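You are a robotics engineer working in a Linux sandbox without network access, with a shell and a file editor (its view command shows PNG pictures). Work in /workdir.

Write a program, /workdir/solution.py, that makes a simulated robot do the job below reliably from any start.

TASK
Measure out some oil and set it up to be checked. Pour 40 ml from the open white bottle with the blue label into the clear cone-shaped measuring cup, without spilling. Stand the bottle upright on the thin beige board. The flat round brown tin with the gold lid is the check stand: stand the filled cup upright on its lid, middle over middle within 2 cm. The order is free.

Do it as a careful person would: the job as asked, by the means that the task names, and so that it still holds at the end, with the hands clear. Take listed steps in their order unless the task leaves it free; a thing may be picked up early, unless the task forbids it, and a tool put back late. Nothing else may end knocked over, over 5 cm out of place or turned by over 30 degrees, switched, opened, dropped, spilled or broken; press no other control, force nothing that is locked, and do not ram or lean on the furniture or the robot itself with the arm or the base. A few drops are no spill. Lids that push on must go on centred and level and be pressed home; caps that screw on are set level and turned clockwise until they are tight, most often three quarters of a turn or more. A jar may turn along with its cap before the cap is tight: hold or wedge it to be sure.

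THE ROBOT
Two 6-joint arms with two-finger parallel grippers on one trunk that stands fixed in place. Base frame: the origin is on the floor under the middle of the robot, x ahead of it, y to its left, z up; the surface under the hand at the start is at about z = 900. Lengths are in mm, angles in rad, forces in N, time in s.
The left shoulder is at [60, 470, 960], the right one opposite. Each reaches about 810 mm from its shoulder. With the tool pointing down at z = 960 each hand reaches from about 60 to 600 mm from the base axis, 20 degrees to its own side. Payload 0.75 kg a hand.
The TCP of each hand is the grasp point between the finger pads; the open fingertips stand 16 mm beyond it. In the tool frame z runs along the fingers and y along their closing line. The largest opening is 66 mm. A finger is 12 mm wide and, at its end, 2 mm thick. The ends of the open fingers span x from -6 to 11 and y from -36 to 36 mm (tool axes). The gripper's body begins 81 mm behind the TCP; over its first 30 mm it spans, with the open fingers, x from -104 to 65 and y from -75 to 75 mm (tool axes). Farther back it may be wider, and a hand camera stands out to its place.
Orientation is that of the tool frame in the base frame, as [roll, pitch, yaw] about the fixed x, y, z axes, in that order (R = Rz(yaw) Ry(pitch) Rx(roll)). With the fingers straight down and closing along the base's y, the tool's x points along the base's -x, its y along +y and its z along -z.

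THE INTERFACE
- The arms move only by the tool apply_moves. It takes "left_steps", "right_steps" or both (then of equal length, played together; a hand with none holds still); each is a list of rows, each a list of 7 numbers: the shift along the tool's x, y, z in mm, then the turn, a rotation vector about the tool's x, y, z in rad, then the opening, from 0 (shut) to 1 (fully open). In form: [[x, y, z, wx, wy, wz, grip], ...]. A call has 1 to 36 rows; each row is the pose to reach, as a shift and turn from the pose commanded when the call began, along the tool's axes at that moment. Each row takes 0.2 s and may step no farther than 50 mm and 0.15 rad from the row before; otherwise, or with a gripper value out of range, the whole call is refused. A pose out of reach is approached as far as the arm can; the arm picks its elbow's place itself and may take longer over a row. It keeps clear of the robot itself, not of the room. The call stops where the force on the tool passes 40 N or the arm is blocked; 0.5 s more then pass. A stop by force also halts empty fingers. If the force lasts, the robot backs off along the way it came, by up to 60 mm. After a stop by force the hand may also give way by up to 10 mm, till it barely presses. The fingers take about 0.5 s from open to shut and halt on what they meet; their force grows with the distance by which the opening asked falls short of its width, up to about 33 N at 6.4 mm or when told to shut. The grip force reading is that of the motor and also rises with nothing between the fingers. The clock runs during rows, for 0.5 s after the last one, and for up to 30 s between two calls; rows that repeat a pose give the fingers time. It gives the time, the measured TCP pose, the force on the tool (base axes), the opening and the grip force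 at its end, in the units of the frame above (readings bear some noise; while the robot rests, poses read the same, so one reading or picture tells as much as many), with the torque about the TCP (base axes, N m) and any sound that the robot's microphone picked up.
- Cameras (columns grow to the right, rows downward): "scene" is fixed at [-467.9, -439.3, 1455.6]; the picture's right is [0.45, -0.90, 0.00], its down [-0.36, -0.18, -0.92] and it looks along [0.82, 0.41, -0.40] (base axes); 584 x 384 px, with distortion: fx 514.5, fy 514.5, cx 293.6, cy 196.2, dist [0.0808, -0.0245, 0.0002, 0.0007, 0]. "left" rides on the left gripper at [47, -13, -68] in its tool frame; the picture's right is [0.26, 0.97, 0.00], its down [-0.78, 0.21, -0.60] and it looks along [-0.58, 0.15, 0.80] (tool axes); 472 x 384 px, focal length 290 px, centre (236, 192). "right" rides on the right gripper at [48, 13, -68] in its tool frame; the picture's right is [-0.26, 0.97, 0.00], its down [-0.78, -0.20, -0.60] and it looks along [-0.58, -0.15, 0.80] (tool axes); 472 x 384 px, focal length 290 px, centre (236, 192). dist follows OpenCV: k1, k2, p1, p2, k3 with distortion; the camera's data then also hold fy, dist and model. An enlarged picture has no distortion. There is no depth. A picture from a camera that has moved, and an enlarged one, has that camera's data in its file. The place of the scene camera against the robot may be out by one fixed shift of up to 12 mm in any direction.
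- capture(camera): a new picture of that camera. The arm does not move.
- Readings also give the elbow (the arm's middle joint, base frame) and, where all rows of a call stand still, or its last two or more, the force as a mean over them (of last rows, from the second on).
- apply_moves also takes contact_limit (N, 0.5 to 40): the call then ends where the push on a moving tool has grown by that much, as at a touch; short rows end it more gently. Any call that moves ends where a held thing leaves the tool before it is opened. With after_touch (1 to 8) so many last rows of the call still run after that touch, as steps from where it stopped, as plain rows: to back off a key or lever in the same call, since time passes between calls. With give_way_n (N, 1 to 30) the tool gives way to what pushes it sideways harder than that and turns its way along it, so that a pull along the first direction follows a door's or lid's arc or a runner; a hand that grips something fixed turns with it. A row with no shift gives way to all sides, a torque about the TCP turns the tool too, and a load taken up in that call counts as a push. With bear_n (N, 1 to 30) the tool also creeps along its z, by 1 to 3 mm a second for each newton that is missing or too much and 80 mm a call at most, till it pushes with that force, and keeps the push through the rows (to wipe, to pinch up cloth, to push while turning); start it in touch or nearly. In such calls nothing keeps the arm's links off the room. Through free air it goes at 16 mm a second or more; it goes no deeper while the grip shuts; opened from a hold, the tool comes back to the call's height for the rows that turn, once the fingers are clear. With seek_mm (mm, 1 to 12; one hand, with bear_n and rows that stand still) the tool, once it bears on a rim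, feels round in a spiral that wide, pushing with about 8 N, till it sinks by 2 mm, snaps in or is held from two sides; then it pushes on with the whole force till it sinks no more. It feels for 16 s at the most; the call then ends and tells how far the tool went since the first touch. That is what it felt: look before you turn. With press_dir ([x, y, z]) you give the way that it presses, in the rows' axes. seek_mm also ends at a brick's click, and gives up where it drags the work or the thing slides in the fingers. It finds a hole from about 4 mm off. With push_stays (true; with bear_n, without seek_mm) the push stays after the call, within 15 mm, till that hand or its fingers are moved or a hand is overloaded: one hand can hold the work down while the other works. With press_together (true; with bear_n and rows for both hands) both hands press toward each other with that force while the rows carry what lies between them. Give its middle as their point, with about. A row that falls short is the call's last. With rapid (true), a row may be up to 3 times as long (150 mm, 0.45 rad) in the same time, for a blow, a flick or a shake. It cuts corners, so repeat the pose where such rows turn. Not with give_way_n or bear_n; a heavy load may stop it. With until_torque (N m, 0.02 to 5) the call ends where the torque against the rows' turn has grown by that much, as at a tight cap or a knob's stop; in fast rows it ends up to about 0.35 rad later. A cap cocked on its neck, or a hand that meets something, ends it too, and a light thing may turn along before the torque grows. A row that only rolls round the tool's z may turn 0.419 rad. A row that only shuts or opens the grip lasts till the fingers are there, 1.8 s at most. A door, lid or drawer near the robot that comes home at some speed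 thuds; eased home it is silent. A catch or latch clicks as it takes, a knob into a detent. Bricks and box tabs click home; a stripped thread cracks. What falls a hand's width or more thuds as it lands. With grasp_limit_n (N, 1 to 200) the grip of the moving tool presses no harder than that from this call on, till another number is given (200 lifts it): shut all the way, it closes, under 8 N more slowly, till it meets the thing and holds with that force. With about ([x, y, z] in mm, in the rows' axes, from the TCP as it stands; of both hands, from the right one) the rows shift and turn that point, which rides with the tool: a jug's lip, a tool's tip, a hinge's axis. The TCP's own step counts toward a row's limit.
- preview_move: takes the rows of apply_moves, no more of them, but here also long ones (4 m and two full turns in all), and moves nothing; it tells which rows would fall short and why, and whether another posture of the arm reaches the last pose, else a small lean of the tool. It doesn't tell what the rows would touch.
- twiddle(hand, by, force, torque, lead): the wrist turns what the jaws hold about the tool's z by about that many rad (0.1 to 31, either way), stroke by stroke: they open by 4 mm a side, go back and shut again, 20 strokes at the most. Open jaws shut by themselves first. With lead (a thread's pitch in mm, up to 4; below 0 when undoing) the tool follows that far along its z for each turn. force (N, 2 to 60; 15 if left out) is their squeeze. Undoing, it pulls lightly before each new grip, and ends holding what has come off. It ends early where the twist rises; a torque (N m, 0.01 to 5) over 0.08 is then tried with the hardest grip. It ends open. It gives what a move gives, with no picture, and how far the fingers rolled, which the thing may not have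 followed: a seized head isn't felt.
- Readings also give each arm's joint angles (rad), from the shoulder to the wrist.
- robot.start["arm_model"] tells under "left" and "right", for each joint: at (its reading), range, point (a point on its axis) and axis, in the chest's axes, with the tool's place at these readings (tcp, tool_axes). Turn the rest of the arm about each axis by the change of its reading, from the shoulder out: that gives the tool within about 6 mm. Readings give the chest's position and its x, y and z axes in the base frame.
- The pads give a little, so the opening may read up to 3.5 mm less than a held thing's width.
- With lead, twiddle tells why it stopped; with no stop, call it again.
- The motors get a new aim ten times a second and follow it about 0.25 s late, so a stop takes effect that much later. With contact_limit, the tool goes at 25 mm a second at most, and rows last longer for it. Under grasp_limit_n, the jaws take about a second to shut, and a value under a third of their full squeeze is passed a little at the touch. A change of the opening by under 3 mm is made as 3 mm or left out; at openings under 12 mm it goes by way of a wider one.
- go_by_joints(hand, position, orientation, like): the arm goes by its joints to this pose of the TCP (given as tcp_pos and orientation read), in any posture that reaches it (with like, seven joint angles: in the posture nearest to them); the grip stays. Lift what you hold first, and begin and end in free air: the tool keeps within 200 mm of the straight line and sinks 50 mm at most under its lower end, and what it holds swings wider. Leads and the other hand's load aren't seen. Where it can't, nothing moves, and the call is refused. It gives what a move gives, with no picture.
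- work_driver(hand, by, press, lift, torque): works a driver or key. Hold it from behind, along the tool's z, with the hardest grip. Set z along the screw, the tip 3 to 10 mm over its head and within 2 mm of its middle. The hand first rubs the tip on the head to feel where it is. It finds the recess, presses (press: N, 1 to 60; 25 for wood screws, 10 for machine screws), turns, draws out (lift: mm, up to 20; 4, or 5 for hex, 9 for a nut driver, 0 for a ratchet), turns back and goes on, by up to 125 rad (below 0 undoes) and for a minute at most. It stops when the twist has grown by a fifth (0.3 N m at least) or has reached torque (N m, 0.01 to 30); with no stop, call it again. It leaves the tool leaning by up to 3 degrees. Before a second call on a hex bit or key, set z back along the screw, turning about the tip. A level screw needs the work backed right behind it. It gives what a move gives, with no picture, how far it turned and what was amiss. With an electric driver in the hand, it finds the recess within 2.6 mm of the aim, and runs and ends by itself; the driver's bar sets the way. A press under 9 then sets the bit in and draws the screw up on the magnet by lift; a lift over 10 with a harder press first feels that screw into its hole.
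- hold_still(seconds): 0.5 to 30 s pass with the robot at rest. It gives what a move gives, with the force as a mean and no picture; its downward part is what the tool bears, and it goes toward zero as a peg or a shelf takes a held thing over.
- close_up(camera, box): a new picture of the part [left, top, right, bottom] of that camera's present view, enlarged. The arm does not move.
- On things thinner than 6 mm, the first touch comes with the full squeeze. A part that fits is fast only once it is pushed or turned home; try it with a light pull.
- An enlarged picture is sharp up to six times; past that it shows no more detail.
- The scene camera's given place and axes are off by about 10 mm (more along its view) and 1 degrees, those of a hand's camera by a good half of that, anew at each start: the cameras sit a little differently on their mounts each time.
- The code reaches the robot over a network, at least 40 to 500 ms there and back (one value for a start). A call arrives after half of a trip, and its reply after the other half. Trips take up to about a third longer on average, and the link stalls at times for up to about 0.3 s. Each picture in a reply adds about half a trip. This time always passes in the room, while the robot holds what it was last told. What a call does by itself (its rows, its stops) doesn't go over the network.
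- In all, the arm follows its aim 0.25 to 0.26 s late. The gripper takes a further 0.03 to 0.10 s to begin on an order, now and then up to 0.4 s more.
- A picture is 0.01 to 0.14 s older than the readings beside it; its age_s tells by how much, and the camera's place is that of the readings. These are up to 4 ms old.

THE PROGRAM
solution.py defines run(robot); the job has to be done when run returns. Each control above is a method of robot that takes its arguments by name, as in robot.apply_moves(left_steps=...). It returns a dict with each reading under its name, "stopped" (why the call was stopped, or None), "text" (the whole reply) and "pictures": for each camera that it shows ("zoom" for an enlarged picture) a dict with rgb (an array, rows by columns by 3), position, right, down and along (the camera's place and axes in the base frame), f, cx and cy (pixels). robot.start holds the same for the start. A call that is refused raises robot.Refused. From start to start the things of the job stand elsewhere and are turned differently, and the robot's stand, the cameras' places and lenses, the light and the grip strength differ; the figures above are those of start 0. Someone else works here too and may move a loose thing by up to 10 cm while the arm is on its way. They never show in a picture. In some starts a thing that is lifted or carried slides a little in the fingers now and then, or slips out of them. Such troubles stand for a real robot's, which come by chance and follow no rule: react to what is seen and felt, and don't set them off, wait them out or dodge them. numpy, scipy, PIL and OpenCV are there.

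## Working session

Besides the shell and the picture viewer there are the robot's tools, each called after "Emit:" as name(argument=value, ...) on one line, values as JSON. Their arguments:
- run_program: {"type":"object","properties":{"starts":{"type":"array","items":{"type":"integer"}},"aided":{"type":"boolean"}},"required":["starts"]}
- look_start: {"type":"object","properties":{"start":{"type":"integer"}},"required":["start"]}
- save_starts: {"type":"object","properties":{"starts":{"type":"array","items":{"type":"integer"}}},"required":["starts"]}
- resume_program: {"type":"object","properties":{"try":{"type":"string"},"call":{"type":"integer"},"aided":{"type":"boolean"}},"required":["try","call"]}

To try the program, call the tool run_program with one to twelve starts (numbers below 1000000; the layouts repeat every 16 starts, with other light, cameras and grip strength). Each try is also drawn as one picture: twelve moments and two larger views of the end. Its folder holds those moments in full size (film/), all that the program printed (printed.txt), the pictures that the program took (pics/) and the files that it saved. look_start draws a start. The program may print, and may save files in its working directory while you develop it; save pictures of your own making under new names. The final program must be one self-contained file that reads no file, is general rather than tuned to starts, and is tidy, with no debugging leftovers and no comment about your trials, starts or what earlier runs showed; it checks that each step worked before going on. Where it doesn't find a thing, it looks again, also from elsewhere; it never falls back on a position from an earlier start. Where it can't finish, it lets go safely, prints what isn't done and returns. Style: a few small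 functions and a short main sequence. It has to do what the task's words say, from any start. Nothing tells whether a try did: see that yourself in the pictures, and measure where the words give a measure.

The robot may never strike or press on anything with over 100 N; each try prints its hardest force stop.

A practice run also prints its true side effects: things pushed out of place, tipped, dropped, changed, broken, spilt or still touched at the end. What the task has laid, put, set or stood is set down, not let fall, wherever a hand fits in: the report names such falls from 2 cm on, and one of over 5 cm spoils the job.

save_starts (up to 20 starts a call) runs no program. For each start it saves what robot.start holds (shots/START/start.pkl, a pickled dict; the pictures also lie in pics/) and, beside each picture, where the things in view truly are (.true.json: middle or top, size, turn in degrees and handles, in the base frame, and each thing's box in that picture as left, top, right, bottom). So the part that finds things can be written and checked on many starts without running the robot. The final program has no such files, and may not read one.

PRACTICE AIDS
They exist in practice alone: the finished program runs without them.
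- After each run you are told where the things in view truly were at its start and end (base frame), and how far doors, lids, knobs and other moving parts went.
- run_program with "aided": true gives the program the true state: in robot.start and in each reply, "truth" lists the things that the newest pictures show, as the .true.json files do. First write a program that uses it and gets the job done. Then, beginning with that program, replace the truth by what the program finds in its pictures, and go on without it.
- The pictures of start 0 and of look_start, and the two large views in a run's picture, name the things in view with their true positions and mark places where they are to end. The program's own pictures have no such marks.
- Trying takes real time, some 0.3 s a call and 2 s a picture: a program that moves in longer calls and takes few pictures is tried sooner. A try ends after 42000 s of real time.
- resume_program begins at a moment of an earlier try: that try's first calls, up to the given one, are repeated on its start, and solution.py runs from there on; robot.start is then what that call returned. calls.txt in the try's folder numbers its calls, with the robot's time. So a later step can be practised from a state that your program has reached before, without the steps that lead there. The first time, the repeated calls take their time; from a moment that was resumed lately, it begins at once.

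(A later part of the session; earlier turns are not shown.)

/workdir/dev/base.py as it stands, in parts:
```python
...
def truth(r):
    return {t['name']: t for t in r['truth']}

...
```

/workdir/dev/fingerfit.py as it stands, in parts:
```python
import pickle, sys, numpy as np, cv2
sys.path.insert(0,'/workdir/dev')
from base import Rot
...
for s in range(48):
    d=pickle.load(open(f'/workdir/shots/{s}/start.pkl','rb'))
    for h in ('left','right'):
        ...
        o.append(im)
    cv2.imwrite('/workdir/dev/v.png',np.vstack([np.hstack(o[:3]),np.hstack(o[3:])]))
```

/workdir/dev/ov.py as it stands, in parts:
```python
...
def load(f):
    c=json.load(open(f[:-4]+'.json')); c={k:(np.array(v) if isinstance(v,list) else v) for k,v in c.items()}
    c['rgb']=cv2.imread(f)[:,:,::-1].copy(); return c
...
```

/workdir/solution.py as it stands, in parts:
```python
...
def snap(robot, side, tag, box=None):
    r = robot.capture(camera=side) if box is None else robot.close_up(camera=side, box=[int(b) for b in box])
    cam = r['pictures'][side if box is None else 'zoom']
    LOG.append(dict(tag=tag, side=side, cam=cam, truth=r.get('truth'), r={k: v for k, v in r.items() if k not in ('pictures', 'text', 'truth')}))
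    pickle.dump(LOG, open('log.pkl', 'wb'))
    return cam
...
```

```bash
cd /workdir
mkdir -p dev/parts; cat > dev/parts/10_vision.py <<'E'
"""Pour 40 ml of oil into the measuring cup, stand the bottle on the board and the cup on the tin.

The right hand handles the bottle. The left hand's camera watches the pour; then that hand carries the cup.
Things are found by matching their known shapes in the hands' pictures. Lengths are in mm, angles in rad.
"""
import cv2
import numpy as np
from scipy.ndimage import map_coordinates, maximum_filter
from scipy.optimize import least_squares, minimize
from scipy.spatial.transform import Rotation

BENCH = 900.0
UP = np.array([0.0, 0.0, 1.0])

# Outline of an open finger (tool frame): along one edge to the tip, across the tip, back along the other edge.
FINGER = np.array([[17.8, 48.5, -20], [10.6, 32.8, 16], [0.4, 32.7, 16], [-11.7, 35.7, -20]])


class Trouble(Exception):
    """A step that cannot be finished."""


# ---------------------------------------------------------------- geometry

def turn(vector):
    return Rotation.from_rotvec(vector).as_matrix()


def unit(v):
    return v / np.linalg.norm(v, axis=-1, keepdims=True)


def heading(v):
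    return np.arctan2(v[..., 1], v[..., 0])


def polar(radius, angle, z=0.0):
    return np.stack(np.broadcast_arrays(radius * np.cos(angle), radius * np.sin(angle), z), axis=-1)


def line(a, b, n):
    return np.linspace(a, b, n + 1, axis=-2)


def arc(radius, z, first, last, n):
    return polar(radius, np.linspace(first, last, n + 1, axis=-1), z)


def grid(*axes):
    return np.stack(np.meshgrid(*axes, indexing="ij"), axis=-1).reshape(-1, len(axes)).astype(float)


def steps(reach, step):
    return np.arange(-reach, reach + step / 2, step)


# ---------------------------------------------------------------- pictures

class View:
    """A picture with its camera. What the fingers hide reads as NaN."""

    def __init__(self, picture, eye, axes, hidden=()):
        self.eye, self.axes, self.f = eye, axes, picture["f"]
        self.centre = np.array([picture["cx"], picture["cy"]])
        rgb = cv2.GaussianBlur(picture["rgb"].astype(np.float32), (0, 0), 0.7)
        mask = np.zeros(rgb.shape[:2], np.uint8)
        for polygon in hidden:
            cv2.fillPoly(mask, [np.int32(self.project(polygon))], 1)
        self.shown = cv2.dilate(mask, np.ones((5, 5), np.uint8)) == 0
        self.light = np.log(rgb.mean(axis=2) + 10)
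        self.warm = (rgb[..., 0] - rgb[..., 2]) / (rgb.sum(axis=2) + 30)

    def project(self, points):
        q = (points - self.eye) @ self.axes.T
        return self.centre + self.f * q[..., :2] / np.maximum(q[..., 2:], 1e-3)

    def scale(self, points):
        """Pixels to the mm at these points."""
        return self.f / np.maximum((points - self.eye) @ self.axes[2], 1e-3)

    def sample(self, channel, pixels):
        where = [pixels[..., 1] - 0.5, pixels[..., 0] - 0.5]
        return map_coordinates(np.where(self.shown, channel, np.nan), where, order=1, cval=np.nan)

    def trace(self, curves):
        """Middles of the curves' segments in the picture, and their normals (to the left of the way)."""
        ends = [self.project(curve) for curve in curves]
        middle = np.concatenate([e[..., 1:, :] + e[..., :-1, :] for e in ends], axis=-2) / 2
        way = unit(np.concatenate([np.diff(e, axis=-2) for e in ends], axis=-2) + 1e-9)
        return middle, way[..., ::-1] * [1, -1]

    def contrast(self, channel, curves, gap):
        """How much higher the channel is on the curves' left than on their right, gap pixels to each side."""
        middle, normal = self.trace(curves)
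        return self.sample(channel, middle + gap * normal) - self.sample(channel, middle - gap * normal)


def fit_edges(view, channel, outline, spread, strong, reach):
    """Bend outline(x) onto edges that have the higher channel value on their left.

    x starts at zero and is held there by spread. Returns x and the share of the outline that lies on an edge."""
    x = np.zeros(len(spread))
    for reach in np.maximum(reach * np.array([1, 0.6, 0.35, 0.2, 0.1]), 2):
        middle, normal = view.trace(outline(x))
        offsets = steps(np.ceil(reach) + 1.5, 0.5)
        profile = view.sample(channel, middle[:, None] + normal[:, None] * offsets[:, None])
        rise = np.nan_to_num(profile[:, 6:] - profile[:, :-6])
        offsets, top = offsets[3:-3], rise.max(axis=1)
        near = np.abs(offsets - offsets[rise.argmax(axis=1), None]) <= 1.5
        crest = np.maximum(rise - 0.5 * top[:, None], 0) * near + 1e-9
        edge = middle + normal * (crest @ offsets / crest.sum(axis=1))[:, None]
        weight = np.clip(top / strong, 0, 1)

        def misses(x):
            return ((view.trace(outline(x))[0] - edge) * normal).sum(axis=1)

        def residuals(x):
            return np.r_[weight * np.arcsinh(2 * misses(x)), x / spread]

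        x = least_squares(residuals, x, x_scale=spread, max_nfev=12).x
    return x, np.mean((weight > 0.5) & (np.abs(misses(x)) < 1.5))
E
cat > dev/parts/20_things.py <<'E'


# ---------------------------------------------------------------- the opaque things
# An outline is given about the thing's foot, for an eye at a given place, with the warmer colour on its left.

def drum(eye, radius, low, high, over_top, n=10):
    """An upright cylinder, anticlockwise; its upper edge is the far one (over_top) or the near one."""
    way = heading(eye)
    half = np.arccos(np.minimum(radius / np.linalg.norm(eye[..., :2], axis=-1), 1))
    foot = arc(radius, low, way - half, way + half, n)
    top = arc(radius, high, way + half, way - half + 2 * np.pi * over_top, n)
    return [foot, line(foot[..., -1, :], top[..., 0, :], n), top, line(top[..., -1, :], foot[..., 0, :], n)]


def bottle_outline(eye, yaw):
    return [curve[..., ::-1, :] for curve in drum(eye, BOTTLE_RADIUS, *LABEL, over_top=False)]
E
cat > dev/parts/05_const.py <<'E'
E
cat > dev/parts/40_hand.py <<'E'


# ---------------------------------------------------------------- the hands

def aim(azimuth, pitch, roll=0.0):
    """Tool axes with the fingers along azimuth and pitched down, then rolled about them."""
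    z, y = polar(np.cos(pitch), azimuth, -np.sin(pitch)), polar(1, azimuth + np.pi / 2)
    return np.column_stack([np.cross(y, z), y, z]) @ turn(roll * UP)


def camera_pose(picture):
    u, _, v = np.linalg.svd([picture["right"], picture["down"], picture["along"]])
    return np.array(picture["position"], float), u @ v


class Hand:
    def __init__(self, robot, side):
        self.robot, self.side, self.grip = robot, side, 1.0
        start = robot.start
        self.shoulder = np.array(start["chest position"]) + start["arm_model"][side]["point"][1]
        self.read(start)
        self.home = self.pos, self.rot
        eye, axes = camera_pose(start["pictures"][side])
        self.given_mount = self.mount = (eye - self.pos) @ self.rot, axes @ self.rot
        self.fingers = []

    def read(self, reply):
        self.pos = np.array(reply[self.side + "_tcp_pos"], float)
        self.rot = Rotation.from_euler("xyz", reply[self.side + "_orientation"]).as_matrix()
        self.opening = reply[self.side + "_opening"]
        return reply

    def azimuth(self, point):
        return heading(point - self.shoulder)

    def play(self, rows, **options):
        rows = [[*map(float, row), self.grip] for row in rows]
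        return self.read(self.robot.apply_moves(**{self.side + "_steps": rows}, **options))

    def shift(self, pos, rot, speed=30.0):
        """One straight move, by as much as the pose read falls short; speed is in mm a row."""
        way = np.r_[(pos - self.pos) @ self.rot, Rotation.from_matrix(self.rot.T @ rot).as_rotvec()]
        rows = max(np.linalg.norm(way[:3]) / speed, np.linalg.norm(way[3:]) / min(speed / 200, 0.14), 1)
        return self.play(line(0 * way, way, min(int(np.ceil(rows)), 36))[1:])

    def go(self, pos, rot, speed=30.0, within=5.0, tries=4):
        """Move, and make up for what the soft joints leave undone."""
        for _ in range(tries):
            reply = self.shift(pos, rot, speed)
            if reply["stopped"] or np.linalg.norm(pos - self.pos) < within:
                break
        return reply

    def view_of(self, picture):
        """The picture as a View, with the camera's mount as the fingers showed it."""
        eye, axes = camera_pose(picture)
        self.rot = axes.T @ self.given_mount[1]
        self.pos = eye - self.rot @ self.given_mount[0]
        hidden = [self.pos + polygon @ self.rot.T for polygon in self.fingers if self.grip == 1]
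        return View(picture, self.pos + self.rot @ self.mount[0], self.mount[1] @ self.rot.T, hidden)

    def look(self):
        return self.view_of(self.robot.capture(camera=self.side)["pictures"][self.side])

    def calibrate(self, picture):
        """Find how the camera really sits on the gripper, from the outline of the open fingers."""
        eye, axes = self.given_mount
        view = View(picture, eye, axes)
        edges = [line(a, b, n) for finger in (FINGER[::-1], FINGER * [1, -1, 1])
                 for a, b, n in zip(finger, finger[1:], (12, 5, 12))]
        shifts = grid(steps(18, 2), steps(14, 2), steps(15, 5))
        rise = view.contrast(view.light, [edge - shifts[:, None] for edge in edges], 4)
        eye_shift = shifts[np.clip(np.nan_to_num(rise), -0.5, 0.5).mean(axis=1).argmax()]
        x, share = fit_edges(view, view.light,
                             lambda x: [(edge - eye - eye_shift - x[:3]) @ turn(x[3:]) + eye for edge in edges],
                             np.array([5, 5, 5, 0.006, 0.006, 0.006]), 0.4, 10)
        self.mount = eye + eye_shift + x[:3], axes @ turn(x[3:]).T
        whole = np.vstack([1.9 * FINGER[0] - 0.9 * FINGER[1], FINGER[1:3], 2.2 * FINGER[3] - 1.2 * FINGER[2], [-20, 70, -50]])
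        self.fingers = [whole, whole * [1, -1, 1]]
        return share
E
cat > dev/build.sh <<'E'
#!/bin/bash
cd /workdir; cat dev/parts/*.py > dev/sol.py; cat dev/sol.py "$@" > solution.py
E
chmod +x dev/build.sh; rm dev/parts/05_const.py
cat > dev/tools.py <<'E'
import sys, pickle, json, glob, time, numpy as np, cv2
sys.path.insert(0,'/workdir/dev')
import sol
from sol import *
class Fake:
    def __init__(s, start): s.start=start
def start(s): return pickle.load(open(f'/workdir/shots/{s}/start.pkl','rb'))
def hands(st):
    H={}
    for h in ('left','right'):
        H[h]=Hand(Fake(st),h); H[h].share=H[h].calibrate(st['pictures'][h])
    return H
def canvas(pic, view=None, sc=1):
    im=pic['rgb'][:,:,::-1].copy()
    if view is not None: im[~view.shown]=im[~view.shown]//2+np.uint8([60,0,0])
    return cv2.resize(im,None,fx=sc,fy=sc,interpolation=cv2.INTER_CUBIC) if sc!=1 else im
def draw(im, view, curves, col=(0,255,0), sc=1, normals=False):
    for c in curves:
        u=view.project(c)*sc-.5
        if np.abs(u).max()<5000: cv2.polylines(im,[np.int32(np.round(u*16))],False,col,1,cv2.LINE_AA,4)
    if normals:
        for m,n in zip(*view.trace(curves)): cv2.line(im,tuple(int(i) for i in m*sc),tuple(int(i) for i in m*sc+6*n),(0,0,255))
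def text(im,t,y=14): cv2.putText(im,t,(4,y),0,0.45,(0,0,0),3); cv2.putText(im,t,(4,y),0,0.45,(0,255,255),1)
def sheet(ims, cols, f='/workdir/dev/v.png', sc=1):
    h=max(i.shape[0] for i in ims); w=max(i.shape[1] for i in ims); rows=(len(ims)+cols-1)//cols
    G=np.zeros((rows*h,cols*w,3),np.uint8)
    for k,i in enumerate(ims): G[k//cols*h:k//cols*h+i.shape[0],k%cols*w:k%cols*w+i.shape[1]]=i
    cv2.imwrite(f,G if sc==1 else cv2.resize(G,None,fx=sc,fy=sc,interpolation=cv2.INTER_AREA))
np.set_printoptions(precision=2,suppress=True,linewidth=170)
E
cat > dev/t1.py <<'E'
from tools import *
old=pickle.load(open('mounts.pkl','rb'))
E=[]
for s in range(48):
    H=hands(start(s))
    for h in H: E.append([H[h].share,*(H[h].mount[0]-old[s,h][:3]-[47.5,12.67*(1 if h=='right' else -1),-68.03])])
E=np.array(E); print(E.min(0),E.max(0),E.std(0))
H=hands(start(7)); L=pickle.load(open('/workdir/runs/004_start7/log.pkl','rb'))[:5]+pickle.load(open('/workdir/runs/005_start7/log.pkl','rb'))[:1]
ims=[]
for e in L:
    A=H['right']; v=A.view_of(e['cam']); c=np.array([400.,-190,900])
    A2=Hand(Fake({**start(7),**e['r']}),'right'); print('   given cam vs reading',A.pos-A2.pos)
    def out(x):
        R=turn([x[3],x[4],0]); eye=(v.eye-c-x[:3])@R
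        return [c+x[:3]+k[::-1]@R.T for k in drum(eye,30,26,92+x[5],False,16)]
    x,sh=fit_edges(v,v.warm,out,np.array([15,15,15,.05,.05,3]),.15,16); print(e['tag'],x[:3],np.degrees(x[3:5]),x[5],sh)
    im=canvas(e['cam'],v); draw(im,v,out(x),normals=True); ims.append(im)
sheet(ims,3)
E
dev/build.sh; cd dev; time python3 t1.py
```

```text
[ 0.74 -2.45 -3.52 -6.96] [1.   1.92 0.35 6.26] [0.06 0.33 0.43 0.96]
   given cam vs reading [ 14.62 -64.4  -52.76]
high [2.83 2.35 1.21] [ 0.76 -0.24] -1.9858142698830057 0.734375
   given cam vs reading [  29.58  -50.75 -161.82]
mid [0.43 0.65 5.17] [1.02 0.45] -2.2918163200528365 0.96875
   given cam vs reading [  29.89  -51.9  -190.71]
low [-0.76  0.02  6.44] [1.15 0.87] -2.7232190168399266 0.984375
   given cam vs reading [  28.85  -50.54 -194.37]
flat [0.43 0.67 4.1 ] [1.07 0.13] 0.1649354243664486 0.625
   given cam vs reading [  73.5   -16.05 -191.07]
near [-1.76 -1.28  3.33] [-0.08  0.91] 0.16200668474111718 0.46875
   given cam vs reading [ 115.6    23.17 -191.26]
in [3.25 5.18 7.7 ] [ 3.92 -1.26] 0.30204300469274514 0.234375
real	0m7.028s
user	0m6.479s
sys	0m0.516s
```

View /workdir/dev/v.png

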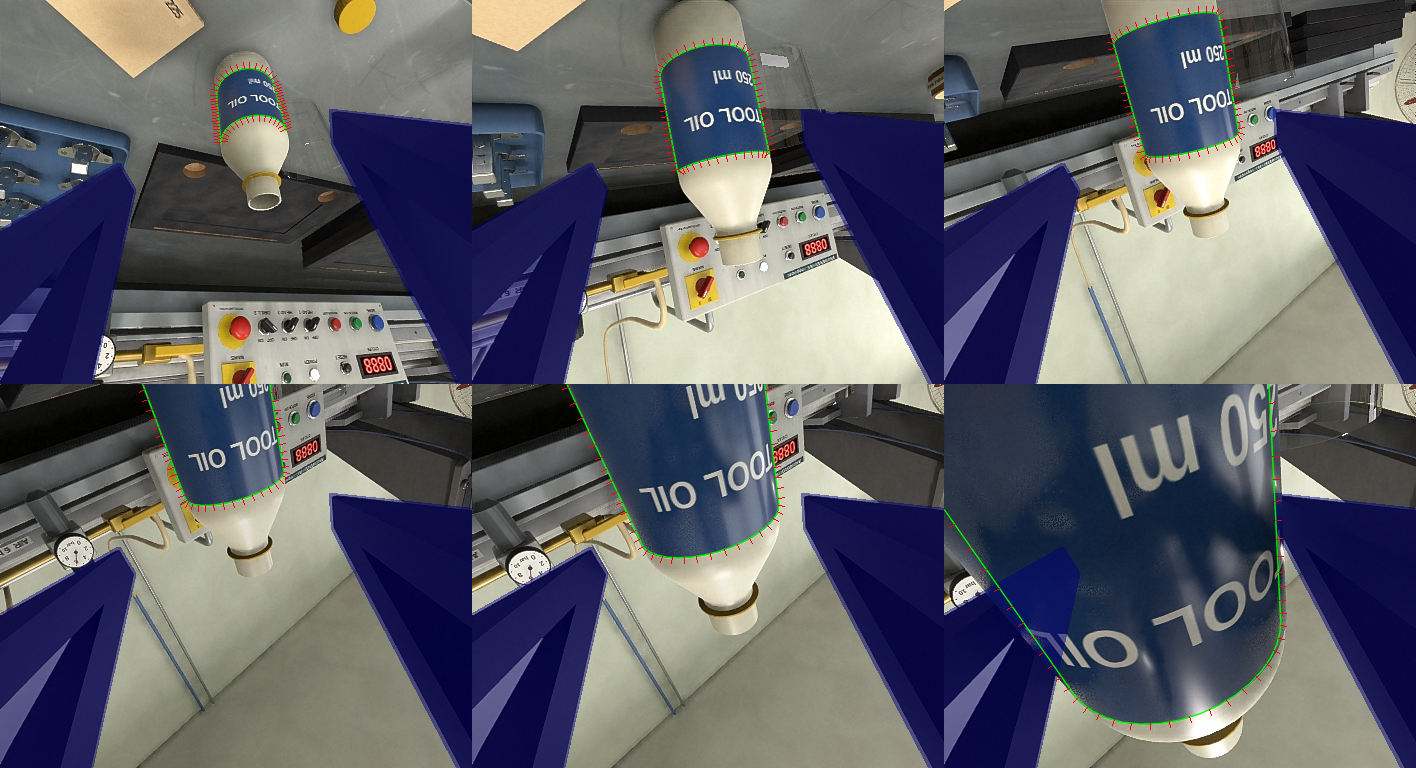

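```bash
cd /workdir; python3 - <<'E'
import re
p='dev/parts/40_hand.py'; s=open(p).read()
s=s.replace('''    def look(self):
        return self.view_of(self.robot.capture(camera=self.side)["pictures"][self.side])
''','''    def look(self, at=None, across=None):
        """A new view; with a point and a size in mm, an enlarged one of that part."""
        if at is None:
            return self.view_of(self.robot.capture(camera=self.side)["pictures"][self.side])
        whole = self.whole
        q = self.mount[1] @ ((at - self.pos) @ self.rot - self.mount[0])
        size = np.array(whole["rgb"].shape[1::-1], float)
        half = size / 2 * np.clip(across * whole["f"] / max(q[2], 1) / size[1], 0.2, 1)
        middle = np.clip([whole["cx"], whole["cy"]] + whole["f"] * q[:2] / max(q[2], 1), half, size - half)
        box = [int(round(v)) for v in (*(middle - half), *(middle + half))]
        return self.view_of(self.robot.close_up(camera=self.side, box=box)["pictures"]["zoom"])

    def vantage(self, point, distance, elevation, swing=0.0):
        """The pose from which the camera sees the point just beyond the fingertips."""
        reach = np.linalg.norm((point - self.shoulder)[:2])
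        elevation = max(elevation, np.arccos(np.clip((reach - 120) / distance, 0, 1)))
        way = self.azimuth(point) + swing
        rot = aim(way, min(elevation + 0.37, np.pi / 2))
        eye = point - polar(distance * np.cos(elevation), way, -distance * np.sin(elevation))
        return eye - rot @ self.mount[0], rot
''').replace('''        eye, axes = camera_pose(start["pictures"][side])
''','''        self.whole = start["pictures"][side]
        eye, axes = camera_pose(self.whole)
''')
open(p,'w').write(s)
E
cat > dev/spy.py <<'E'


# ---- development only: record everything
import pickle as _pk
class Spy:
    def __init__(s, robot):
        s.r, s.start, s.Refused, s.log, s.tag = robot, robot.start, robot.Refused, [], ''
        s.log.append(dict(call='start', tag='', kw={}, r=robot.start))
        s.truth = {t['name']: t for t in robot.start.get('truth', [])}
    def __getattr__(s, n):
        def f(**kw):
            r = getattr(s.r, n)(**kw)
            s.log.append(dict(call=n, tag=s.tag, kw=kw, r={k: v for k, v in r.items() if k != 'text' or r['stopped']}))
            s.truth.update({t['name']: t for t in r.get('truth', [])})
            return r
        return f
    def save(s):
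        _pk.dump(s.log, open('log.pkl', 'wb'))
    def foot(s, n):
        t = s.truth[n]; return np.array([*t['centre'][:2], t['foot_top_z'][0]])
E
cat > dev/e6.py <<'E'
def run(robot):
    robot = Spy(robot)
    try:
        L, R = Hand(robot, 'left'), Hand(robot, 'right')
        for h in (L, R): h.calibrate(h.whole)
        if L.pos[1] < 300: L.go(np.array([300, 400, 1180.]), aim(0, 1.5), speed=50, tries=1)
        for y in (-120, -270, -400):
            robot.tag = 'rsurvey'
            R.go(*R.vantage(np.array([400, y, 930.]), 380, 0.8), speed=50, tries=1); R.look()
        for y in (220, 100, 0, -100):
            P = np.array([410, y, 930.])
            robot.tag = 'lsurvey'
            L.go(*L.vantage(P, 380, 0.8), speed=50, tries=1); L.look()
            robot.tag = 'lsurveyzoom'
            if y < 200: L.look(P, 260)
        cup = robot.foot('measuring cup')
        robot.tag = 'mid'
        L.go(*L.vantage(cup+35*UP, 230, 0.7), speed=50, tries=1); L.look(cup+35*UP, 150)
        robot.tag = 'obs'
        az = L.azimuth(cup); rot = aim(az, 0.75)
        L.go(cup + polar(-150, az, 78) - rot@L.mount[0], rot); L.look(); L.look(cup+35*UP, 110)
    finally:
        robot.save()
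E
dev/build.sh dev/spy.py dev/e6.py
```

```text
(no output)
```

Emit:
run_program(starts=[16,17,18,19,20,21,22,24], aided=true)

```text
start 16: the program ran to its end; ended at 14 s after 22 calls; force stops 0; side effects: none; picture: runs/010_start16/film.png
truly, at the start (base frame, mm): oil bottle middle [431.0, -173.0, 979.0], turned -139.0 degrees; measuring cup middle [458.0, -52.0, 938.0], turned -107.0 degrees; batch board middle [297.0, -383.0, 903.0], turned 90.0 degrees; wax tin middle [356.0, 172.0, 914.0], turned -110.0 degrees; lid middle [300.0, -130.0, 908.0], turned -90.0 degrees; second cup bit middle [395.0, 809.0, 1102.0], turned to 0.0 degrees (shut 0.0, open 360.0); second boring head middle [394.0, 809.0, 1290.0], slid to -0.0 (shut 0.0, open 192.0); hinge arm middle [547.0, -329.0, 940.0], turned to -0.0 degrees (shut 0.0, open 100.0); cup hinge middle [565.0, -328.0, 910.0], turned -88.0 degrees; hinge arm middle [547.0, -411.0, 940.0], turned to -0.0 degrees (shut 0.0, open 100.0); door panel middle [644.0, 328.0, 963.0], turned -90.0 degrees; hinge arm middle [625.0, -329.0, 940.0], turned to -0.0 degrees (shut 0.0, open 100.0); door panel middle [644.0, 331.0, 945.0], turned -91.0 degrees; cup hinge middle [565.0, -412.0, 910.0], turned -93.0 degrees; door panel middle [645.0, 337.0, 927.0], turned -89.0 degrees
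truly, at the end (base frame, mm): oil bottle middle [431.0, -173.0, 979.0], turned -139.0 degrees; measuring cup middle [458.0, -52.0, 938.0], turned -107.0 degrees; batch board middle [297.0, -383.0, 903.0], turned 90.0 degrees; wax tin middle [356.0, 172.0, 914.0], turned -110.0 degrees; lid middle [300.0, -130.0, 908.0], turned -90.0 degrees; bored door panel middle [640.0, -65.0, 909.0], turned -89.0 degrees; hinge arm middle [547.0, -329.0, 940.0], turned to -0.0 degrees (shut 0.0, open 100.0); cup hinge middle [565.0, -328.0, 910.0], turned -88.0 degrees; emergency stop button middle [783.0, -20.0, 1090.0], slid to 0.0 (shut 0.0, open 12.0); door panel middle [644.0, 328.0, 963.0], turned -90.0 degrees; door panel middle [644.0, 331.0, 945.0], turned -91.0 degrees; door panel middle [645.0, 337.0, 927.0], turned -89.0 degrees; door panel middle [645.0, 340.0, 909.0], turned -90.0 degrees; hinge arm middle [547.0, -411.0, 940.0], turned to -0.0 degrees (shut 0.0, open 100.0); hinge arm middle [625.0, -329.0, 940.0], turned to -0.0 degrees (shut 0.0, open 100.0); cup hinge middle [643.0, -328.0, 910.0], turned -86.0 degrees
truly, parts that move: second cup bit turns from 0 (shut) to 360 (open) degrees: 0 at the start, 0 to 0 on the way, 0 at the end; second boring head slides from 0 (shut) to 192 (open) mm: -0 at the start, -0 to -0 on the way, -0 at the end; hinge arm turns from 0 (shut) to 100 (open) degrees: -0 at the start, -0 to -0 on the way, -0 at the end; hinge arm turns from 0 (shut) to 100 (open) degrees: -0 at the start, -0 to -0 on the way, -0 at the end; hinge arm turns from 0 (shut) to 100 (open) degrees: -0 at the start, -0 to -0 on the way, -0 at the end; hinge arm turns from 0 (shut) to 100 (open) degrees: -0 at the start, -0 to -0 on the way, -0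 at the end; emergency stop button slides from 0 (shut) to 12 (open) mm: 0 at the start, 0 to 0 on the way, 0 at the end; mains switch turns from 0 (shut) to 90 (open) degrees: 90 at the start, 90 to 90 on the way, 90 at the end

start 17: the program ran to its end; ended at 15 s after 23 calls; force stops 0; side effects: none; picture: runs/010_start17/film.png
truly, at the start (base frame, mm): oil bottle middle [428.0, -139.0, 979.0], turned -135.0 degrees; measuring cup middle [393.0, -36.0, 938.0], turned -120.0 degrees; batch board middle [332.0, -409.0, 903.0], turned 63.0 degrees; wax tin middle [365.0, 156.0, 914.0], turned -15.0 degrees; lid middle [300.0, -130.0, 908.0], turned -90.0 degrees; hinge arm middle [547.0, -329.0, 940.0], turned to -0.0 degrees (shut 0.0, open 100.0); cup hinge middle [565.0, -328.0, 910.0], turned -88.0 degrees; hinge arm middle [547.0, -411.0, 940.0], turned to -0.0 degrees (shut 0.0, open 100.0); hinge arm middle [625.0, -329.0, 940.0], turned to -0.0 degrees (shut 0.0, open 100.0); door panel middle [644.0, 328.0, 963.0], turned -90.0 degrees; door panel middle [644.0, 331.0, 945.0], turned -91.0 degrees; cup hinge middle [565.0, -412.0, 910.0], turned -93.0 degrees; door panel middle [645.0, 337.0, 927.0], turned -89.0 degrees; bored door panel middle [640.0, -65.0, 909.0], turned -89.0 degrees
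truly, at the end (base frame, mm): oil bottle middle [428.0, -139.0, 979.0], turned -135.0 degrees; measuring cup middle [393.0, -36.0, 938.0], turned -120.0 degrees; batch board middle [332.0, -409.0, 903.0], turned 63.0 degrees; wax tin middle [365.0, 156.0, 914.0], turned -15.0 degrees; lid middle [300.0, -130.0, 908.0], turned -90.0 degrees; bored door panel middle [640.0, -65.0, 909.0], turned -89.0 degrees; drill bit middle [396.0, -800.0, 1119.0], turned to 0.0 degrees (shut 0.0, open 360.0); drill head middle [394.0, -800.0, 1306.0], slid to -0.0 (shut 0.0, open 192.0); hinge arm middle [547.0, -411.0, 940.0], turned to -0.0 degrees (shut 0.0, open 100.0); hinge arm middle [547.0, -329.0, 940.0], turned to -0.0 degrees (shut 0.0, open 100.0); door panel middle [644.0, 328.0, 963.0], turned -90.0 degrees; third depth wheel middle [350.0, -800.0, 1398.0], turned to 180.0 degrees (shut 0.0, open 180.0); cup hinge middle [565.0, -328.0, 910.0], turned -88.0 degrees; emergency stop button middle [783.0, -20.0, 1090.0], slid to 0.0 (shut 0.0, open 12.0); cup hinge middle [565.0, -412.0, 910.0], turned -93.0 degrees; hinge arm middle [625.0, -329.0, 940.0], turned to -0.0 degrees (shut 0.0, open 100.0)
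truly, parts that move: hinge arm turns from 0 (shut) to 100 (open) degrees: -0 at the start, -0 to -0 on the way, -0 at the end; hinge arm turns from 0 (shut) to 100 (open) degrees: -0 at the start, -0 to -0 on the way, -0 at the end; hinge arm turns from 0 (shut) to 100 (open) degrees: -0 at the start, -0 to -0 on the way, -0 at the end; hinge arm turns from 0 (shut) to 100 (open) degrees: -0 at the start, -0 to -0 on the way, -0 at the end; drill bit turns from 0 (shut) to 360 (open) degrees: 0 at the start, 0 to 0 on the way, 0 at the end; drill head slides from 0 (shut) to 192 (open) mm: -0 at the start, -0 to -0 on the way, -0 at the end; third depth wheel turns from 0 (shut) to 180 (open) degrees: 180 at the start, 180 to 180 on the way, 180 at the end; emergency stop button slides from 0 (shut) to 12 (open) mm: 0 at the start, 0 to 0 on the way, 0 at the end

start 18: the program ran to its end; ended at 21 s after 23 calls; force stops 0; side effects: none; picture: runs/010_start18/film.png
truly, at the start (base frame, mm): oil bottle middle [389.0, -113.0, 979.0], turned -142.0 degrees; measuring cup middle [296.0, 20.0, 938.0], turned -26.0 degrees; batch board middle [404.0, -356.0, 903.0], turned 100.0 degrees; wax tin middle [417.0, 285.0, 914.0], turned 27.0 degrees; lid middle [300.0, -80.0, 908.0], turned -90.0 degrees; hinge arm middle [547.0, -279.0, 940.0], turned to -0.0 degrees (shut 0.0, open 100.0); hinge arm middle [547.0, -361.0, 940.0], turned to -0.0 degrees (shut 0.0, open 100.0); cup hinge middle [565.0, -278.0, 910.0], turned -88.0 degrees; door panel middle [644.0, 378.0, 963.0], turned -90.0 degrees; door panel middle [644.0, 381.0, 945.0], turned -91.0 degrees; door panel middle [645.0, 387.0, 927.0], turned -89.0 degrees; hinge arm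 middle [625.0, -279.0, 940.0], turned to -0.0 degrees (shut 0.0, open 100.0); cup hinge middle [565.0, -362.0, 910.0], turned -93.0 degrees; door panel middle [645.0, 390.0, 909.0], turned -90.0 degrees; hinge arm middle [625.0, -362.0, 940.0], turned to -0.0 degrees (shut 0.0, open 100.0)
truly, at the end (base frame, mm): oil bottle middle [389.0, -113.0, 979.0], turned -142.0 degrees; measuring cup middle [296.0, 20.0, 938.0], turned -26.0 degrees; batch board middle [404.0, -356.0, 903.0], turned 100.0 degrees; wax tin middle [417.0, 285.0, 914.0], turned 27.0 degrees; lid middle [300.0, -80.0, 908.0], turned -90.0 degrees; drill bit middle [395.0, -750.0, 1119.0], turned to 0.0 degrees (shut 0.0, open 360.0); drill head middle [393.0, -750.0, 1306.0], slid to -0.0 (shut 0.0, open 192.0); bored door panel middle [640.0, -15.0, 909.0], turned -89.0 degrees; hinge arm middle [547.0, -361.0, 940.0], turned to -0.0 degrees (shut 0.0, open 100.0); hinge arm middle [547.0, -279.0, 940.0], turned to -0.0 degrees (shut 0.0, open 100.0); cup hinge middle [565.0, -362.0, 910.0], turned -93.0 degrees
truly, parts that move: hinge arm turns from 0 (shut) to 100 (open) degrees: -0 at the start, -0 to -0 on the way, -0 at the end; hinge arm turns from 0 (shut) to 100 (open) degrees: -0 at the start, -0 to -0 on the way, -0 at the end; hinge arm turns from 0 (shut) to 100 (open) degrees: -0 at the start, -0 to -0 on the way, -0 at the end; hinge arm turns from 0 (shut) to 100 (open) degrees: -0 at the start, -0 to -0 on the way, -0 at the end; drill bit turns from 0 (shut) to 360 (open) degrees: 0 at the start, 0 to 0 on the way, 0 at the end; drill head slides from 0 (shut) to 192 (open) mm: -0 at the start, -0 to -0 on the way, -0 at the end

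start 19: the program ran to its end; ended at 18 s after 23 calls; force stops 0; side effects: none; picture: runs/010_start19/film.png
truly, at the start (base frame, mm): oil bottle middle [468.0, -79.0, 979.0], turned 35.0 degrees; measuring cup middle [428.0, 58.0, 938.0], turned 98.0 degrees; batch board middle [304.0, -324.0, 903.0], turned -57.0 degrees; wax tin middle [306.0, 75.0, 914.0], turned 144.0 degrees; lid middle [300.0, -130.0, 908.0], turned -90.0 degrees; second cup bit middle [396.0, 809.0, 1102.0], turned to 0.0 degrees (shut 0.0, open 360.0); second boring head middle [394.0, 809.0, 1290.0], slid to -0.0 (shut 0.0, open 192.0); second depth wheel middle [350.0, 809.0, 1398.0], turned to 180.0 degrees (shut 0.0, open 180.0); hinge arm middle [547.0, -329.0, 940.0], turned to -0.0 degrees (shut 0.0, open 100.0); door panel middle [644.0, 328.0, 963.0], turned -90.0 degrees; door panel middle [644.0, 331.0, 945.0], turned -91.0 degrees; door panel middle [645.0, 337.0, 927.0], turned -89.0 degrees
truly, at the end (base frame, mm): oil bottle middle [468.0, -79.0, 979.0], turned 35.0 degrees; measuring cup middle [428.0, 58.0, 938.0], turned 98.0 degrees; batch board middle [304.0, -324.0, 903.0], turned -57.0 degrees; wax tin middle [306.0, 75.0, 914.0], turned 144.0 degrees; lid middle [300.0, -130.0, 908.0], turned -90.0 degrees; bored door panel middle [640.0, -65.0, 909.0], turned -89.0 degrees; door panel middle [644.0, 328.0, 963.0], turned -90.0 degrees; door panel middle [644.0, 331.0, 945.0], turned -91.0 degrees; door panel middle [645.0, 337.0, 927.0], turned -89.0 degrees; hinge arm middle [547.0, -411.0, 940.0], turned to -0.0 degrees (shut 0.0, open 100.0); hinge arm middle [547.0, -329.0, 940.0], turned to -0.0 degrees (shut 0.0, open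 100.0); second head switch middle [799.0, 115.0, 1085.0], turned to 90.0 degrees (shut 0.0, open 90.0); emergency stop button middle [783.0, -20.0, 1090.0], slid to 0.0 (shut 0.0, open 12.0); cup hinge middle [565.0, -412.0, 910.0], turned -93.0 degrees; cup hinge middle [565.0, -328.0, 910.0], turned -88.0 degrees
truly, parts that move: second cup bit turns from 0 (shut) to 360 (open) degrees: 0 at the start, 0 to 0 on the way, 0 at the end; second boring head slides from 0 (shut) to 192 (open) mm: -0 at the start, -0 to -0 on the way, -0 at the end; second depth wheel turns from 0 (shut) to 180 (open) degrees: 180 at the start, 180 to 180 on the way, 180 at the end; hinge arm turns from 0 (shut) to 100 (open) degrees: -0 at the start, -0 to -0 on the way, -0 at the end; hinge arm turns from 0 (shut) to 100 (open) degrees: -0 at the start, -0 to -0 on the way, -0 at the end; hinge arm turns from 0 (shut) to 100 (open) degrees: -0 at the start, -0 to -0 on the way, -0 at the end; hinge arm turns from 0 (shut) to 100 (open) degrees: -0 at the start, -0 to -0 on the way, -0 at the end; hinge arm turns from 0 (shut) to 100 (open) degrees: -0 at the start, -0 to -0 on the way, -0 at the end

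start 20: the program ran to its end; ended at 17 s after 22 calls; force stops 0; side effects: none; picture: runs/010_start20/film.png
truly, at the start (base frame, mm): oil bottle middle [431.0, -175.0, 979.0], turned -69.0 degrees; measuring cup middle [439.0, -41.0, 938.0], turned 84.0 degrees; batch board middle [358.0, -307.0, 903.0], turned 88.0 degrees; wax tin middle [407.0, 131.0, 914.0], turned 90.0 degrees; lid middle [300.0, -130.0, 908.0], turned -90.0 degrees; second cup bit middle [395.0, 809.0, 1102.0], turned to 0.0 degrees (shut 0.0, open 360.0); second boring head middle [394.0, 809.0, 1290.0], slid to -0.0 (shut 0.0, open 192.0); hinge arm middle [547.0, -329.0, 940.0], turned to -0.0 degrees (shut 0.0, open 100.0); hinge arm middle [547.0, -411.0, 940.0], turned to -0.0 degrees (shut 0.0, open 100.0); cup hinge middle [565.0, -328.0, 910.0], turned -88.0 degrees; door panel middle [644.0, 328.0, 963.0], turned -90.0 degrees; hinge arm middle [625.0, -329.0, 940.0], turned to -0.0 degrees (shut 0.0, open 100.0); cup hinge middle [565.0, -412.0, 910.0], turned -93.0 degrees; door panel middle [644.0, 331.0, 945.0], turned -91.0 degrees; door panel middle [645.0, 337.0, 927.0], turned -89.0 degrees
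truly, at the end (base frame, mm): oil bottle middle [431.0, -175.0, 979.0], turned -69.0 degrees; measuring cup middle [439.0, -41.0, 938.0], turned 84.0 degrees; batch board middle [358.0, -307.0, 903.0], turned 88.0 degrees; wax tin middle [407.0, 131.0, 914.0], turned 90.0 degrees; bored door panel middle [640.0, -65.0, 909.0], turned -89.0 degrees; hinge arm middle [547.0, -329.0, 940.0], turned to -0.0 degrees (shut 0.0, open 100.0); door panel middle [644.0, 328.0, 963.0], turned -90.0 degrees; door panel middle [644.0, 331.0, 945.0], turned -91.0 degrees; cup hinge middle [565.0, -328.0, 910.0], turned -88.0 degrees; emergency stop button middle [783.0, -20.0, 1090.0], slid to 0.0 (shut 0.0, open 12.0); door panel middle [645.0, 337.0, 927.0], turned -89.0 degrees; door panel middle [645.0, 340.0, 909.0], turned -90.0 degrees; hinge arm middle [547.0, -411.0, 940.0], turned to -0.0 degrees (shut 0.0, open 100.0); drill head switch middle [799.0, 55.0, 1085.0], turned to 0.0 degrees (shut 0.0, open 90.0); hinge arm middle [625.0, -329.0, 940.0], turned to -0.0 degrees (shut 0.0, open 100.0); cup hinge middle [643.0, -328.0, 910.0], turned -86.0 degrees
truly, parts that move: second cup bit turns from 0 (shut) to 360 (open) degrees: 0 at the start, 0 to 0 on the way, 0 at the end; second boring head slides from 0 (shut) to 192 (open) mm: -0 at the start, -0 to -0 on the way, -0 at the end; hinge arm turns from 0 (shut) to 100 (open) degrees: -0 at the start, -0 to -0 on the way, -0 at the end; hinge arm turns from 0 (shut) to 100 (open) degrees: -0 at the start, -0 to -0 on the way, -0 at the end; hinge arm turns from 0 (shut) to 100 (open) degrees: -0 at the start, -0 to -0 on the way, -0 at the end; hinge arm turns from 0 (shut) to 100 (open) degrees: -0 at the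 start, -0 to -0 on the way, -0 at the end; emergency stop button slides from 0 (shut) to 12 (open) mm: 0 at the start, 0 to 0 on the way, 0 at the end; mains switch turns from 0 (shut) to 90 (open) degrees: 90 at the start, 90 to 90 on the way, 90 at the end

start 21: the program ran to its end; ended at 18 s after 22 calls; force stops 0; side effects: none; picture: runs/010_start21/film.png
truly, at the start (base frame, mm): oil bottle middle [432.0, -154.0, 979.0], turned -121.0 degrees; measuring cup middle [516.0, -38.0, 938.0], turned 117.0 degrees; batch board middle [425.0, -341.0, 903.0], turned 26.0 degrees; wax tin middle [363.0, 110.0, 914.0], turned 84.0 degrees; lid middle [350.0, -130.0, 908.0], turned -90.0 degrees; second boring head middle [444.0, 809.0, 1290.0], slid to -0.0 (shut 0.0, open 192.0); hinge arm middle [597.0, -329.0, 940.0], turned to -0.0 degrees (shut 0.0, open 100.0); hinge arm middle [597.0, -411.0, 940.0], turned to -0.0 degrees (shut 0.0, open 100.0); cup hinge middle [615.0, -328.0, 910.0], turned -88.0 degrees
truly, at the end (base frame, mm): oil bottle middle [432.0, -154.0, 979.0], turned -121.0 degrees; measuring cup middle [516.0, -38.0, 938.0], turned 117.0 degrees; batch board middle [425.0, -341.0, 903.0], turned 26.0 degrees; wax tin middle [363.0, 110.0, 914.0], turned 84.0 degrees; lid middle [350.0, -130.0, 908.0], turned -90.0 degrees; bored door panel middle [690.0, -65.0, 909.0], turned -89.0 degrees; hinge arm middle [597.0, -329.0, 940.0], turned to -0.0 degrees (shut 0.0, open 100.0); cup hinge middle [615.0, -328.0, 910.0], turned -88.0 degrees; door panel middle [694.0, 328.0, 963.0], turned -90.0 degrees; emergency stop button middle [833.0, -20.0, 1090.0], slid to 0.0 (shut 0.0, open 12.0); door panel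 middle [694.0, 331.0, 945.0], turned -91.0 degrees; drill head switch middle [849.0, 55.0, 1085.0], turned to 0.0 degrees (shut 0.0, open 90.0); door panel middle [695.0, 340.0, 909.0], turned -90.0 degrees; hinge arm middle [675.0, -329.0, 940.0], turned to -0.0 degrees (shut 0.0, open 100.0); cup hinge middle [693.0, -328.0, 910.0], turned -86.0 degrees; drill bit middle [446.0, -800.0, 1119.0], turned to 0.0 degrees (shut 0.0, open 360.0)
truly, parts that move: second boring head slides from 0 (shut) to 192 (open) mm: -0 at the start, -0 to -0 on the way, -0 at the end; hinge arm turns from 0 (shut) to 100 (open) degrees: -0 at the start, -0 to -0 on the way, -0 at the end; hinge arm turns from 0 (shut) to 100 (open) degrees: -0 at the start, -0 to -0 on the way, -0 at the end; drill bit turns from 0 (shut) to 360 (open) degrees: 0 at the start, 0 to 0 on the way, 0 at the end; drill head slides from 0 (shut) to 192 (open) mm: -0 at the start, -0 to -0 on the way, -0 at the end; third depth wheel turns from 0 (shut) to 180 (open) degrees: 180 at the start, 180 to 180 on the way, 180 at the end; emergency stop button slides from 0 (shut) to 12 (open) mm: 0 at the start, 0 to 0 on the way, 0 at the end; hinge arm turns from 0 (shut) to 100 (open) degrees: -0 at the start, -0 to -0 on the way, -0 at the end

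start 22: the program ran to its end; ended at 22 s after 23 calls; force stops 0; side effects: none; picture: runs/010_start22/film.png
truly, at the start (base frame, mm): oil bottle middle [425.0, -138.0, 979.0], turned 103.0 degrees; measuring cup middle [292.0, -17.0, 938.0], turned 63.0 degrees; batch board middle [361.0, -437.0, 903.0], turned 166.0 degrees; wax tin middle [373.0, 211.0, 914.0], turned -143.0 degrees; lid middle [300.0, -130.0, 908.0], turned -90.0 degrees; hinge arm middle [547.0, -329.0, 940.0], turned to -0.0 degrees (shut 0.0, open 100.0); hinge arm middle [547.0, -411.0, 940.0], turned to -0.0 degrees (shut 0.0, open 100.0); cup hinge middle [565.0, -328.0, 910.0], turned -88.0 degrees; door panel middle [644.0, 328.0, 963.0], turned -90.0 degrees; door panel middle [644.0, 331.0, 945.0], turned -91.0 degrees; hinge arm middle [625.0, -329.0, 940.0], turned to -0.0 degrees (shut 0.0, open 100.0); cup hinge middle [565.0, -412.0, 910.0], turned -93.0 degrees; door panel middle [645.0, 337.0, 927.0], turned -89.0 degrees
truly, at the end (base frame, mm): oil bottle middle [425.0, -138.0, 979.0], turned 103.0 degrees; measuring cup middle [292.0, -17.0, 938.0], turned 63.0 degrees; batch board middle [361.0, -437.0, 903.0], turned 166.0 degrees; wax tin middle [373.0, 211.0, 914.0], turned -143.0 degrees; lid middle [300.0, -130.0, 908.0], turned -90.0 degrees; bored door panel middle [640.0, -65.0, 909.0], turned -89.0 degrees; drill bit middle [395.0, -800.0, 1119.0], turned to 0.0 degrees (shut 0.0, open 360.0); hinge arm middle [547.0, -411.0, 940.0], turned to -0.0 degrees (shut 0.0, open 100.0); drill head middle [393.0, -800.0, 1306.0], slid to -0.0 (shut 0.0, open 192.0); hinge arm middle [547.0, -329.0, 940.0], turned to -0.0 degrees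 (shut 0.0, open 100.0); third depth wheel middle [349.0, -800.0, 1398.0], turned to 180.0 degrees (shut 0.0, open 180.0); cup hinge middle [565.0, -412.0, 910.0], turned -93.0 degrees; cup hinge middle [565.0, -328.0, 910.0], turned -88.0 degrees
truly, parts that move: hinge arm turns from 0 (shut) to 100 (open) degrees: -0 at the start, -0 to -0 on the way, -0 at the end; hinge arm turns from 0 (shut) to 100 (open) degrees: -0 at the start, -0 to -0 on the way, -0 at the end; hinge arm turns from 0 (shut) to 100 (open) degrees: -0 at the start, -0 to -0 on the way, -0 at the end; hinge arm turns from 0 (shut) to 100 (open) degrees: -0 at the start, -0 to -0 on the way, -0 at the end; drill bit turns from 0 (shut) to 360 (open) degrees: 0 at the start, 0 to 0 on the way, 0 at the end; drill head slides from 0 (shut) to 192 (open) mm: -0 at the start, -0 to -0 on the way, -0 at the end; third depth wheel turns from 0 (shut) to 180 (open) degrees: 180 at the start, 180 to 180 on the way, 180 at the end

start 24: the program ran to its end; ended at 20 s after 23 calls; force stops 0; side effects: none; picture: runs/010_start24/film.png
truly, at the start (base frame, mm): oil bottle middle [396.0, -99.0, 979.0], turned -154.0 degrees; measuring cup middle [426.0, -8.0, 938.0], turned 94.0 degrees; batch board middle [399.0, -359.0, 903.0], turned 150.0 degrees; wax tin middle [325.0, 125.0, 914.0], turned -46.0 degrees; lid middle [300.0, -130.0, 908.0], turned -90.0 degrees; hinge arm middle [547.0, -329.0, 940.0], turned to -0.0 degrees (shut 0.0, open 100.0); cup hinge middle [565.0, -328.0, 910.0], turned -88.0 degrees; hinge arm middle [547.0, -411.0, 940.0], turned to -0.0 degrees (shut 0.0, open 100.0); door panel middle [644.0, 328.0, 963.0], turned -90.0 degrees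; hinge arm middle [625.0, -329.0, 940.0], turned to -0.0 degrees (shut 0.0, open 100.0); door panel middle [644.0, 331.0, 945.0], turned -91.0 degrees; cup hinge middle [565.0, -412.0, 910.0], turned -93.0 degrees; door panel middle [645.0, 337.0, 927.0], turned -89.0 degrees
truly, at the end (base frame, mm): oil bottle middle [396.0, -99.0, 979.0], turned -154.0 degrees; measuring cup middle [426.0, -8.0, 938.0], turned 94.0 degrees; batch board middle [399.0, -359.0, 903.0], turned 150.0 degrees; wax tin middle [325.0, 125.0, 914.0], turned -46.0 degrees; lid middle [300.0, -130.0, 908.0], turned -90.0 degrees; bored door panel middle [640.0, -65.0, 909.0], turned -89.0 degrees; hinge arm middle [547.0, -411.0, 940.0], turned to -0.0 degrees (shut 0.0, open 100.0); emergency stop button middle [783.0, -20.0, 1090.0], slid to 0.0 (shut 0.0, open 12.0); hinge arm middle [547.0, -329.0, 940.0], turned to -0.0 degrees (shut 0.0, open 100.0); cup hinge middle [565.0, -328.0, 910.0], turned -88.0 degrees; cup hinge middle [565.0, -412.0, 910.0], turned -93.0 degrees; hinge arm middle [625.0, -329.0, 940.0], turned to -0.0 degrees (shut 0.0, open 100.0)
truly, parts that move: hinge arm turns from 0 (shut) to 100 (open) degrees: -0 at the start, -0 to -0 on the way, -0 at the end; hinge arm turns from 0 (shut) to 100 (open) degrees: -0 at the start, -0 to -0 on the way, -0 at the end; hinge arm turns from 0 (shut) to 100 (open) degrees: -0 at the start, -0 to -0 on the way, -0 at the end; hinge arm turns from 0 (shut) to 100 (open) degrees: -0 at the start, -0 to -0 on the way, -0 at the end; hinge arm turns from 0 (shut) to 100 (open) degrees: -0 at the start, -0 to -0 on the way, -0 at the end; emergency stop button slides from 0 (shut) to 12 (open) mm: 0 at the start, 0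 to 0 on the way, 0 at the end
```

```bash
cd /workdir
cat >> dev/tools.py <<'E'
NAMES=dict(bottle='oil bottle',cup='measuring cup',board='batch board',tin='wax tin')
def records(run):
    """yield (tag, side, picture, hand, truth) for each picture of a spied run"""
    log=pickle.load(open(run+'/log.pkl','rb')); st=log[0]['r']; H=hands(st)
    T={t['name']:t for t in st.get('truth',[])}
    for i,e in enumerate(log[1:]):
        T={**T,**{t['name']:t for t in e['r'].get('truth',[])}}
        if e['call']=='apply_moves':
            for h in H:
                if h+'_steps' in e['kw']: H[h].grip=e['kw'][h+'_steps'][-1][6]
        if e['call'] in ('capture','close_up') and e['kw']['camera']!='scene':
            side=e['kw']['camera']; pic=list(e['r']['pictures'].values())[0]
            yield e['tag'],side,pic,H[side],T
def foot(T,n):
    t=T[NAMES.get(n,n)]; return np.array([*t['centre'][:2],t['foot_top_z'][0]])
E
cd dev; python3 - <<'E'
from tools import *
ims=[]
for r in sorted(glob.glob('/workdir/runs/010_*'))[2:6]:
    R=list(records(r))
    for k in (1,3,6,7,10,12):
        tag,side,pic,h,T=R[k]; im=canvas(pic); text(im,r[-2:]+tag); ims.append(im)
sheet(ims,6,sc=0.7)
E
```

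```text
(no output)
```

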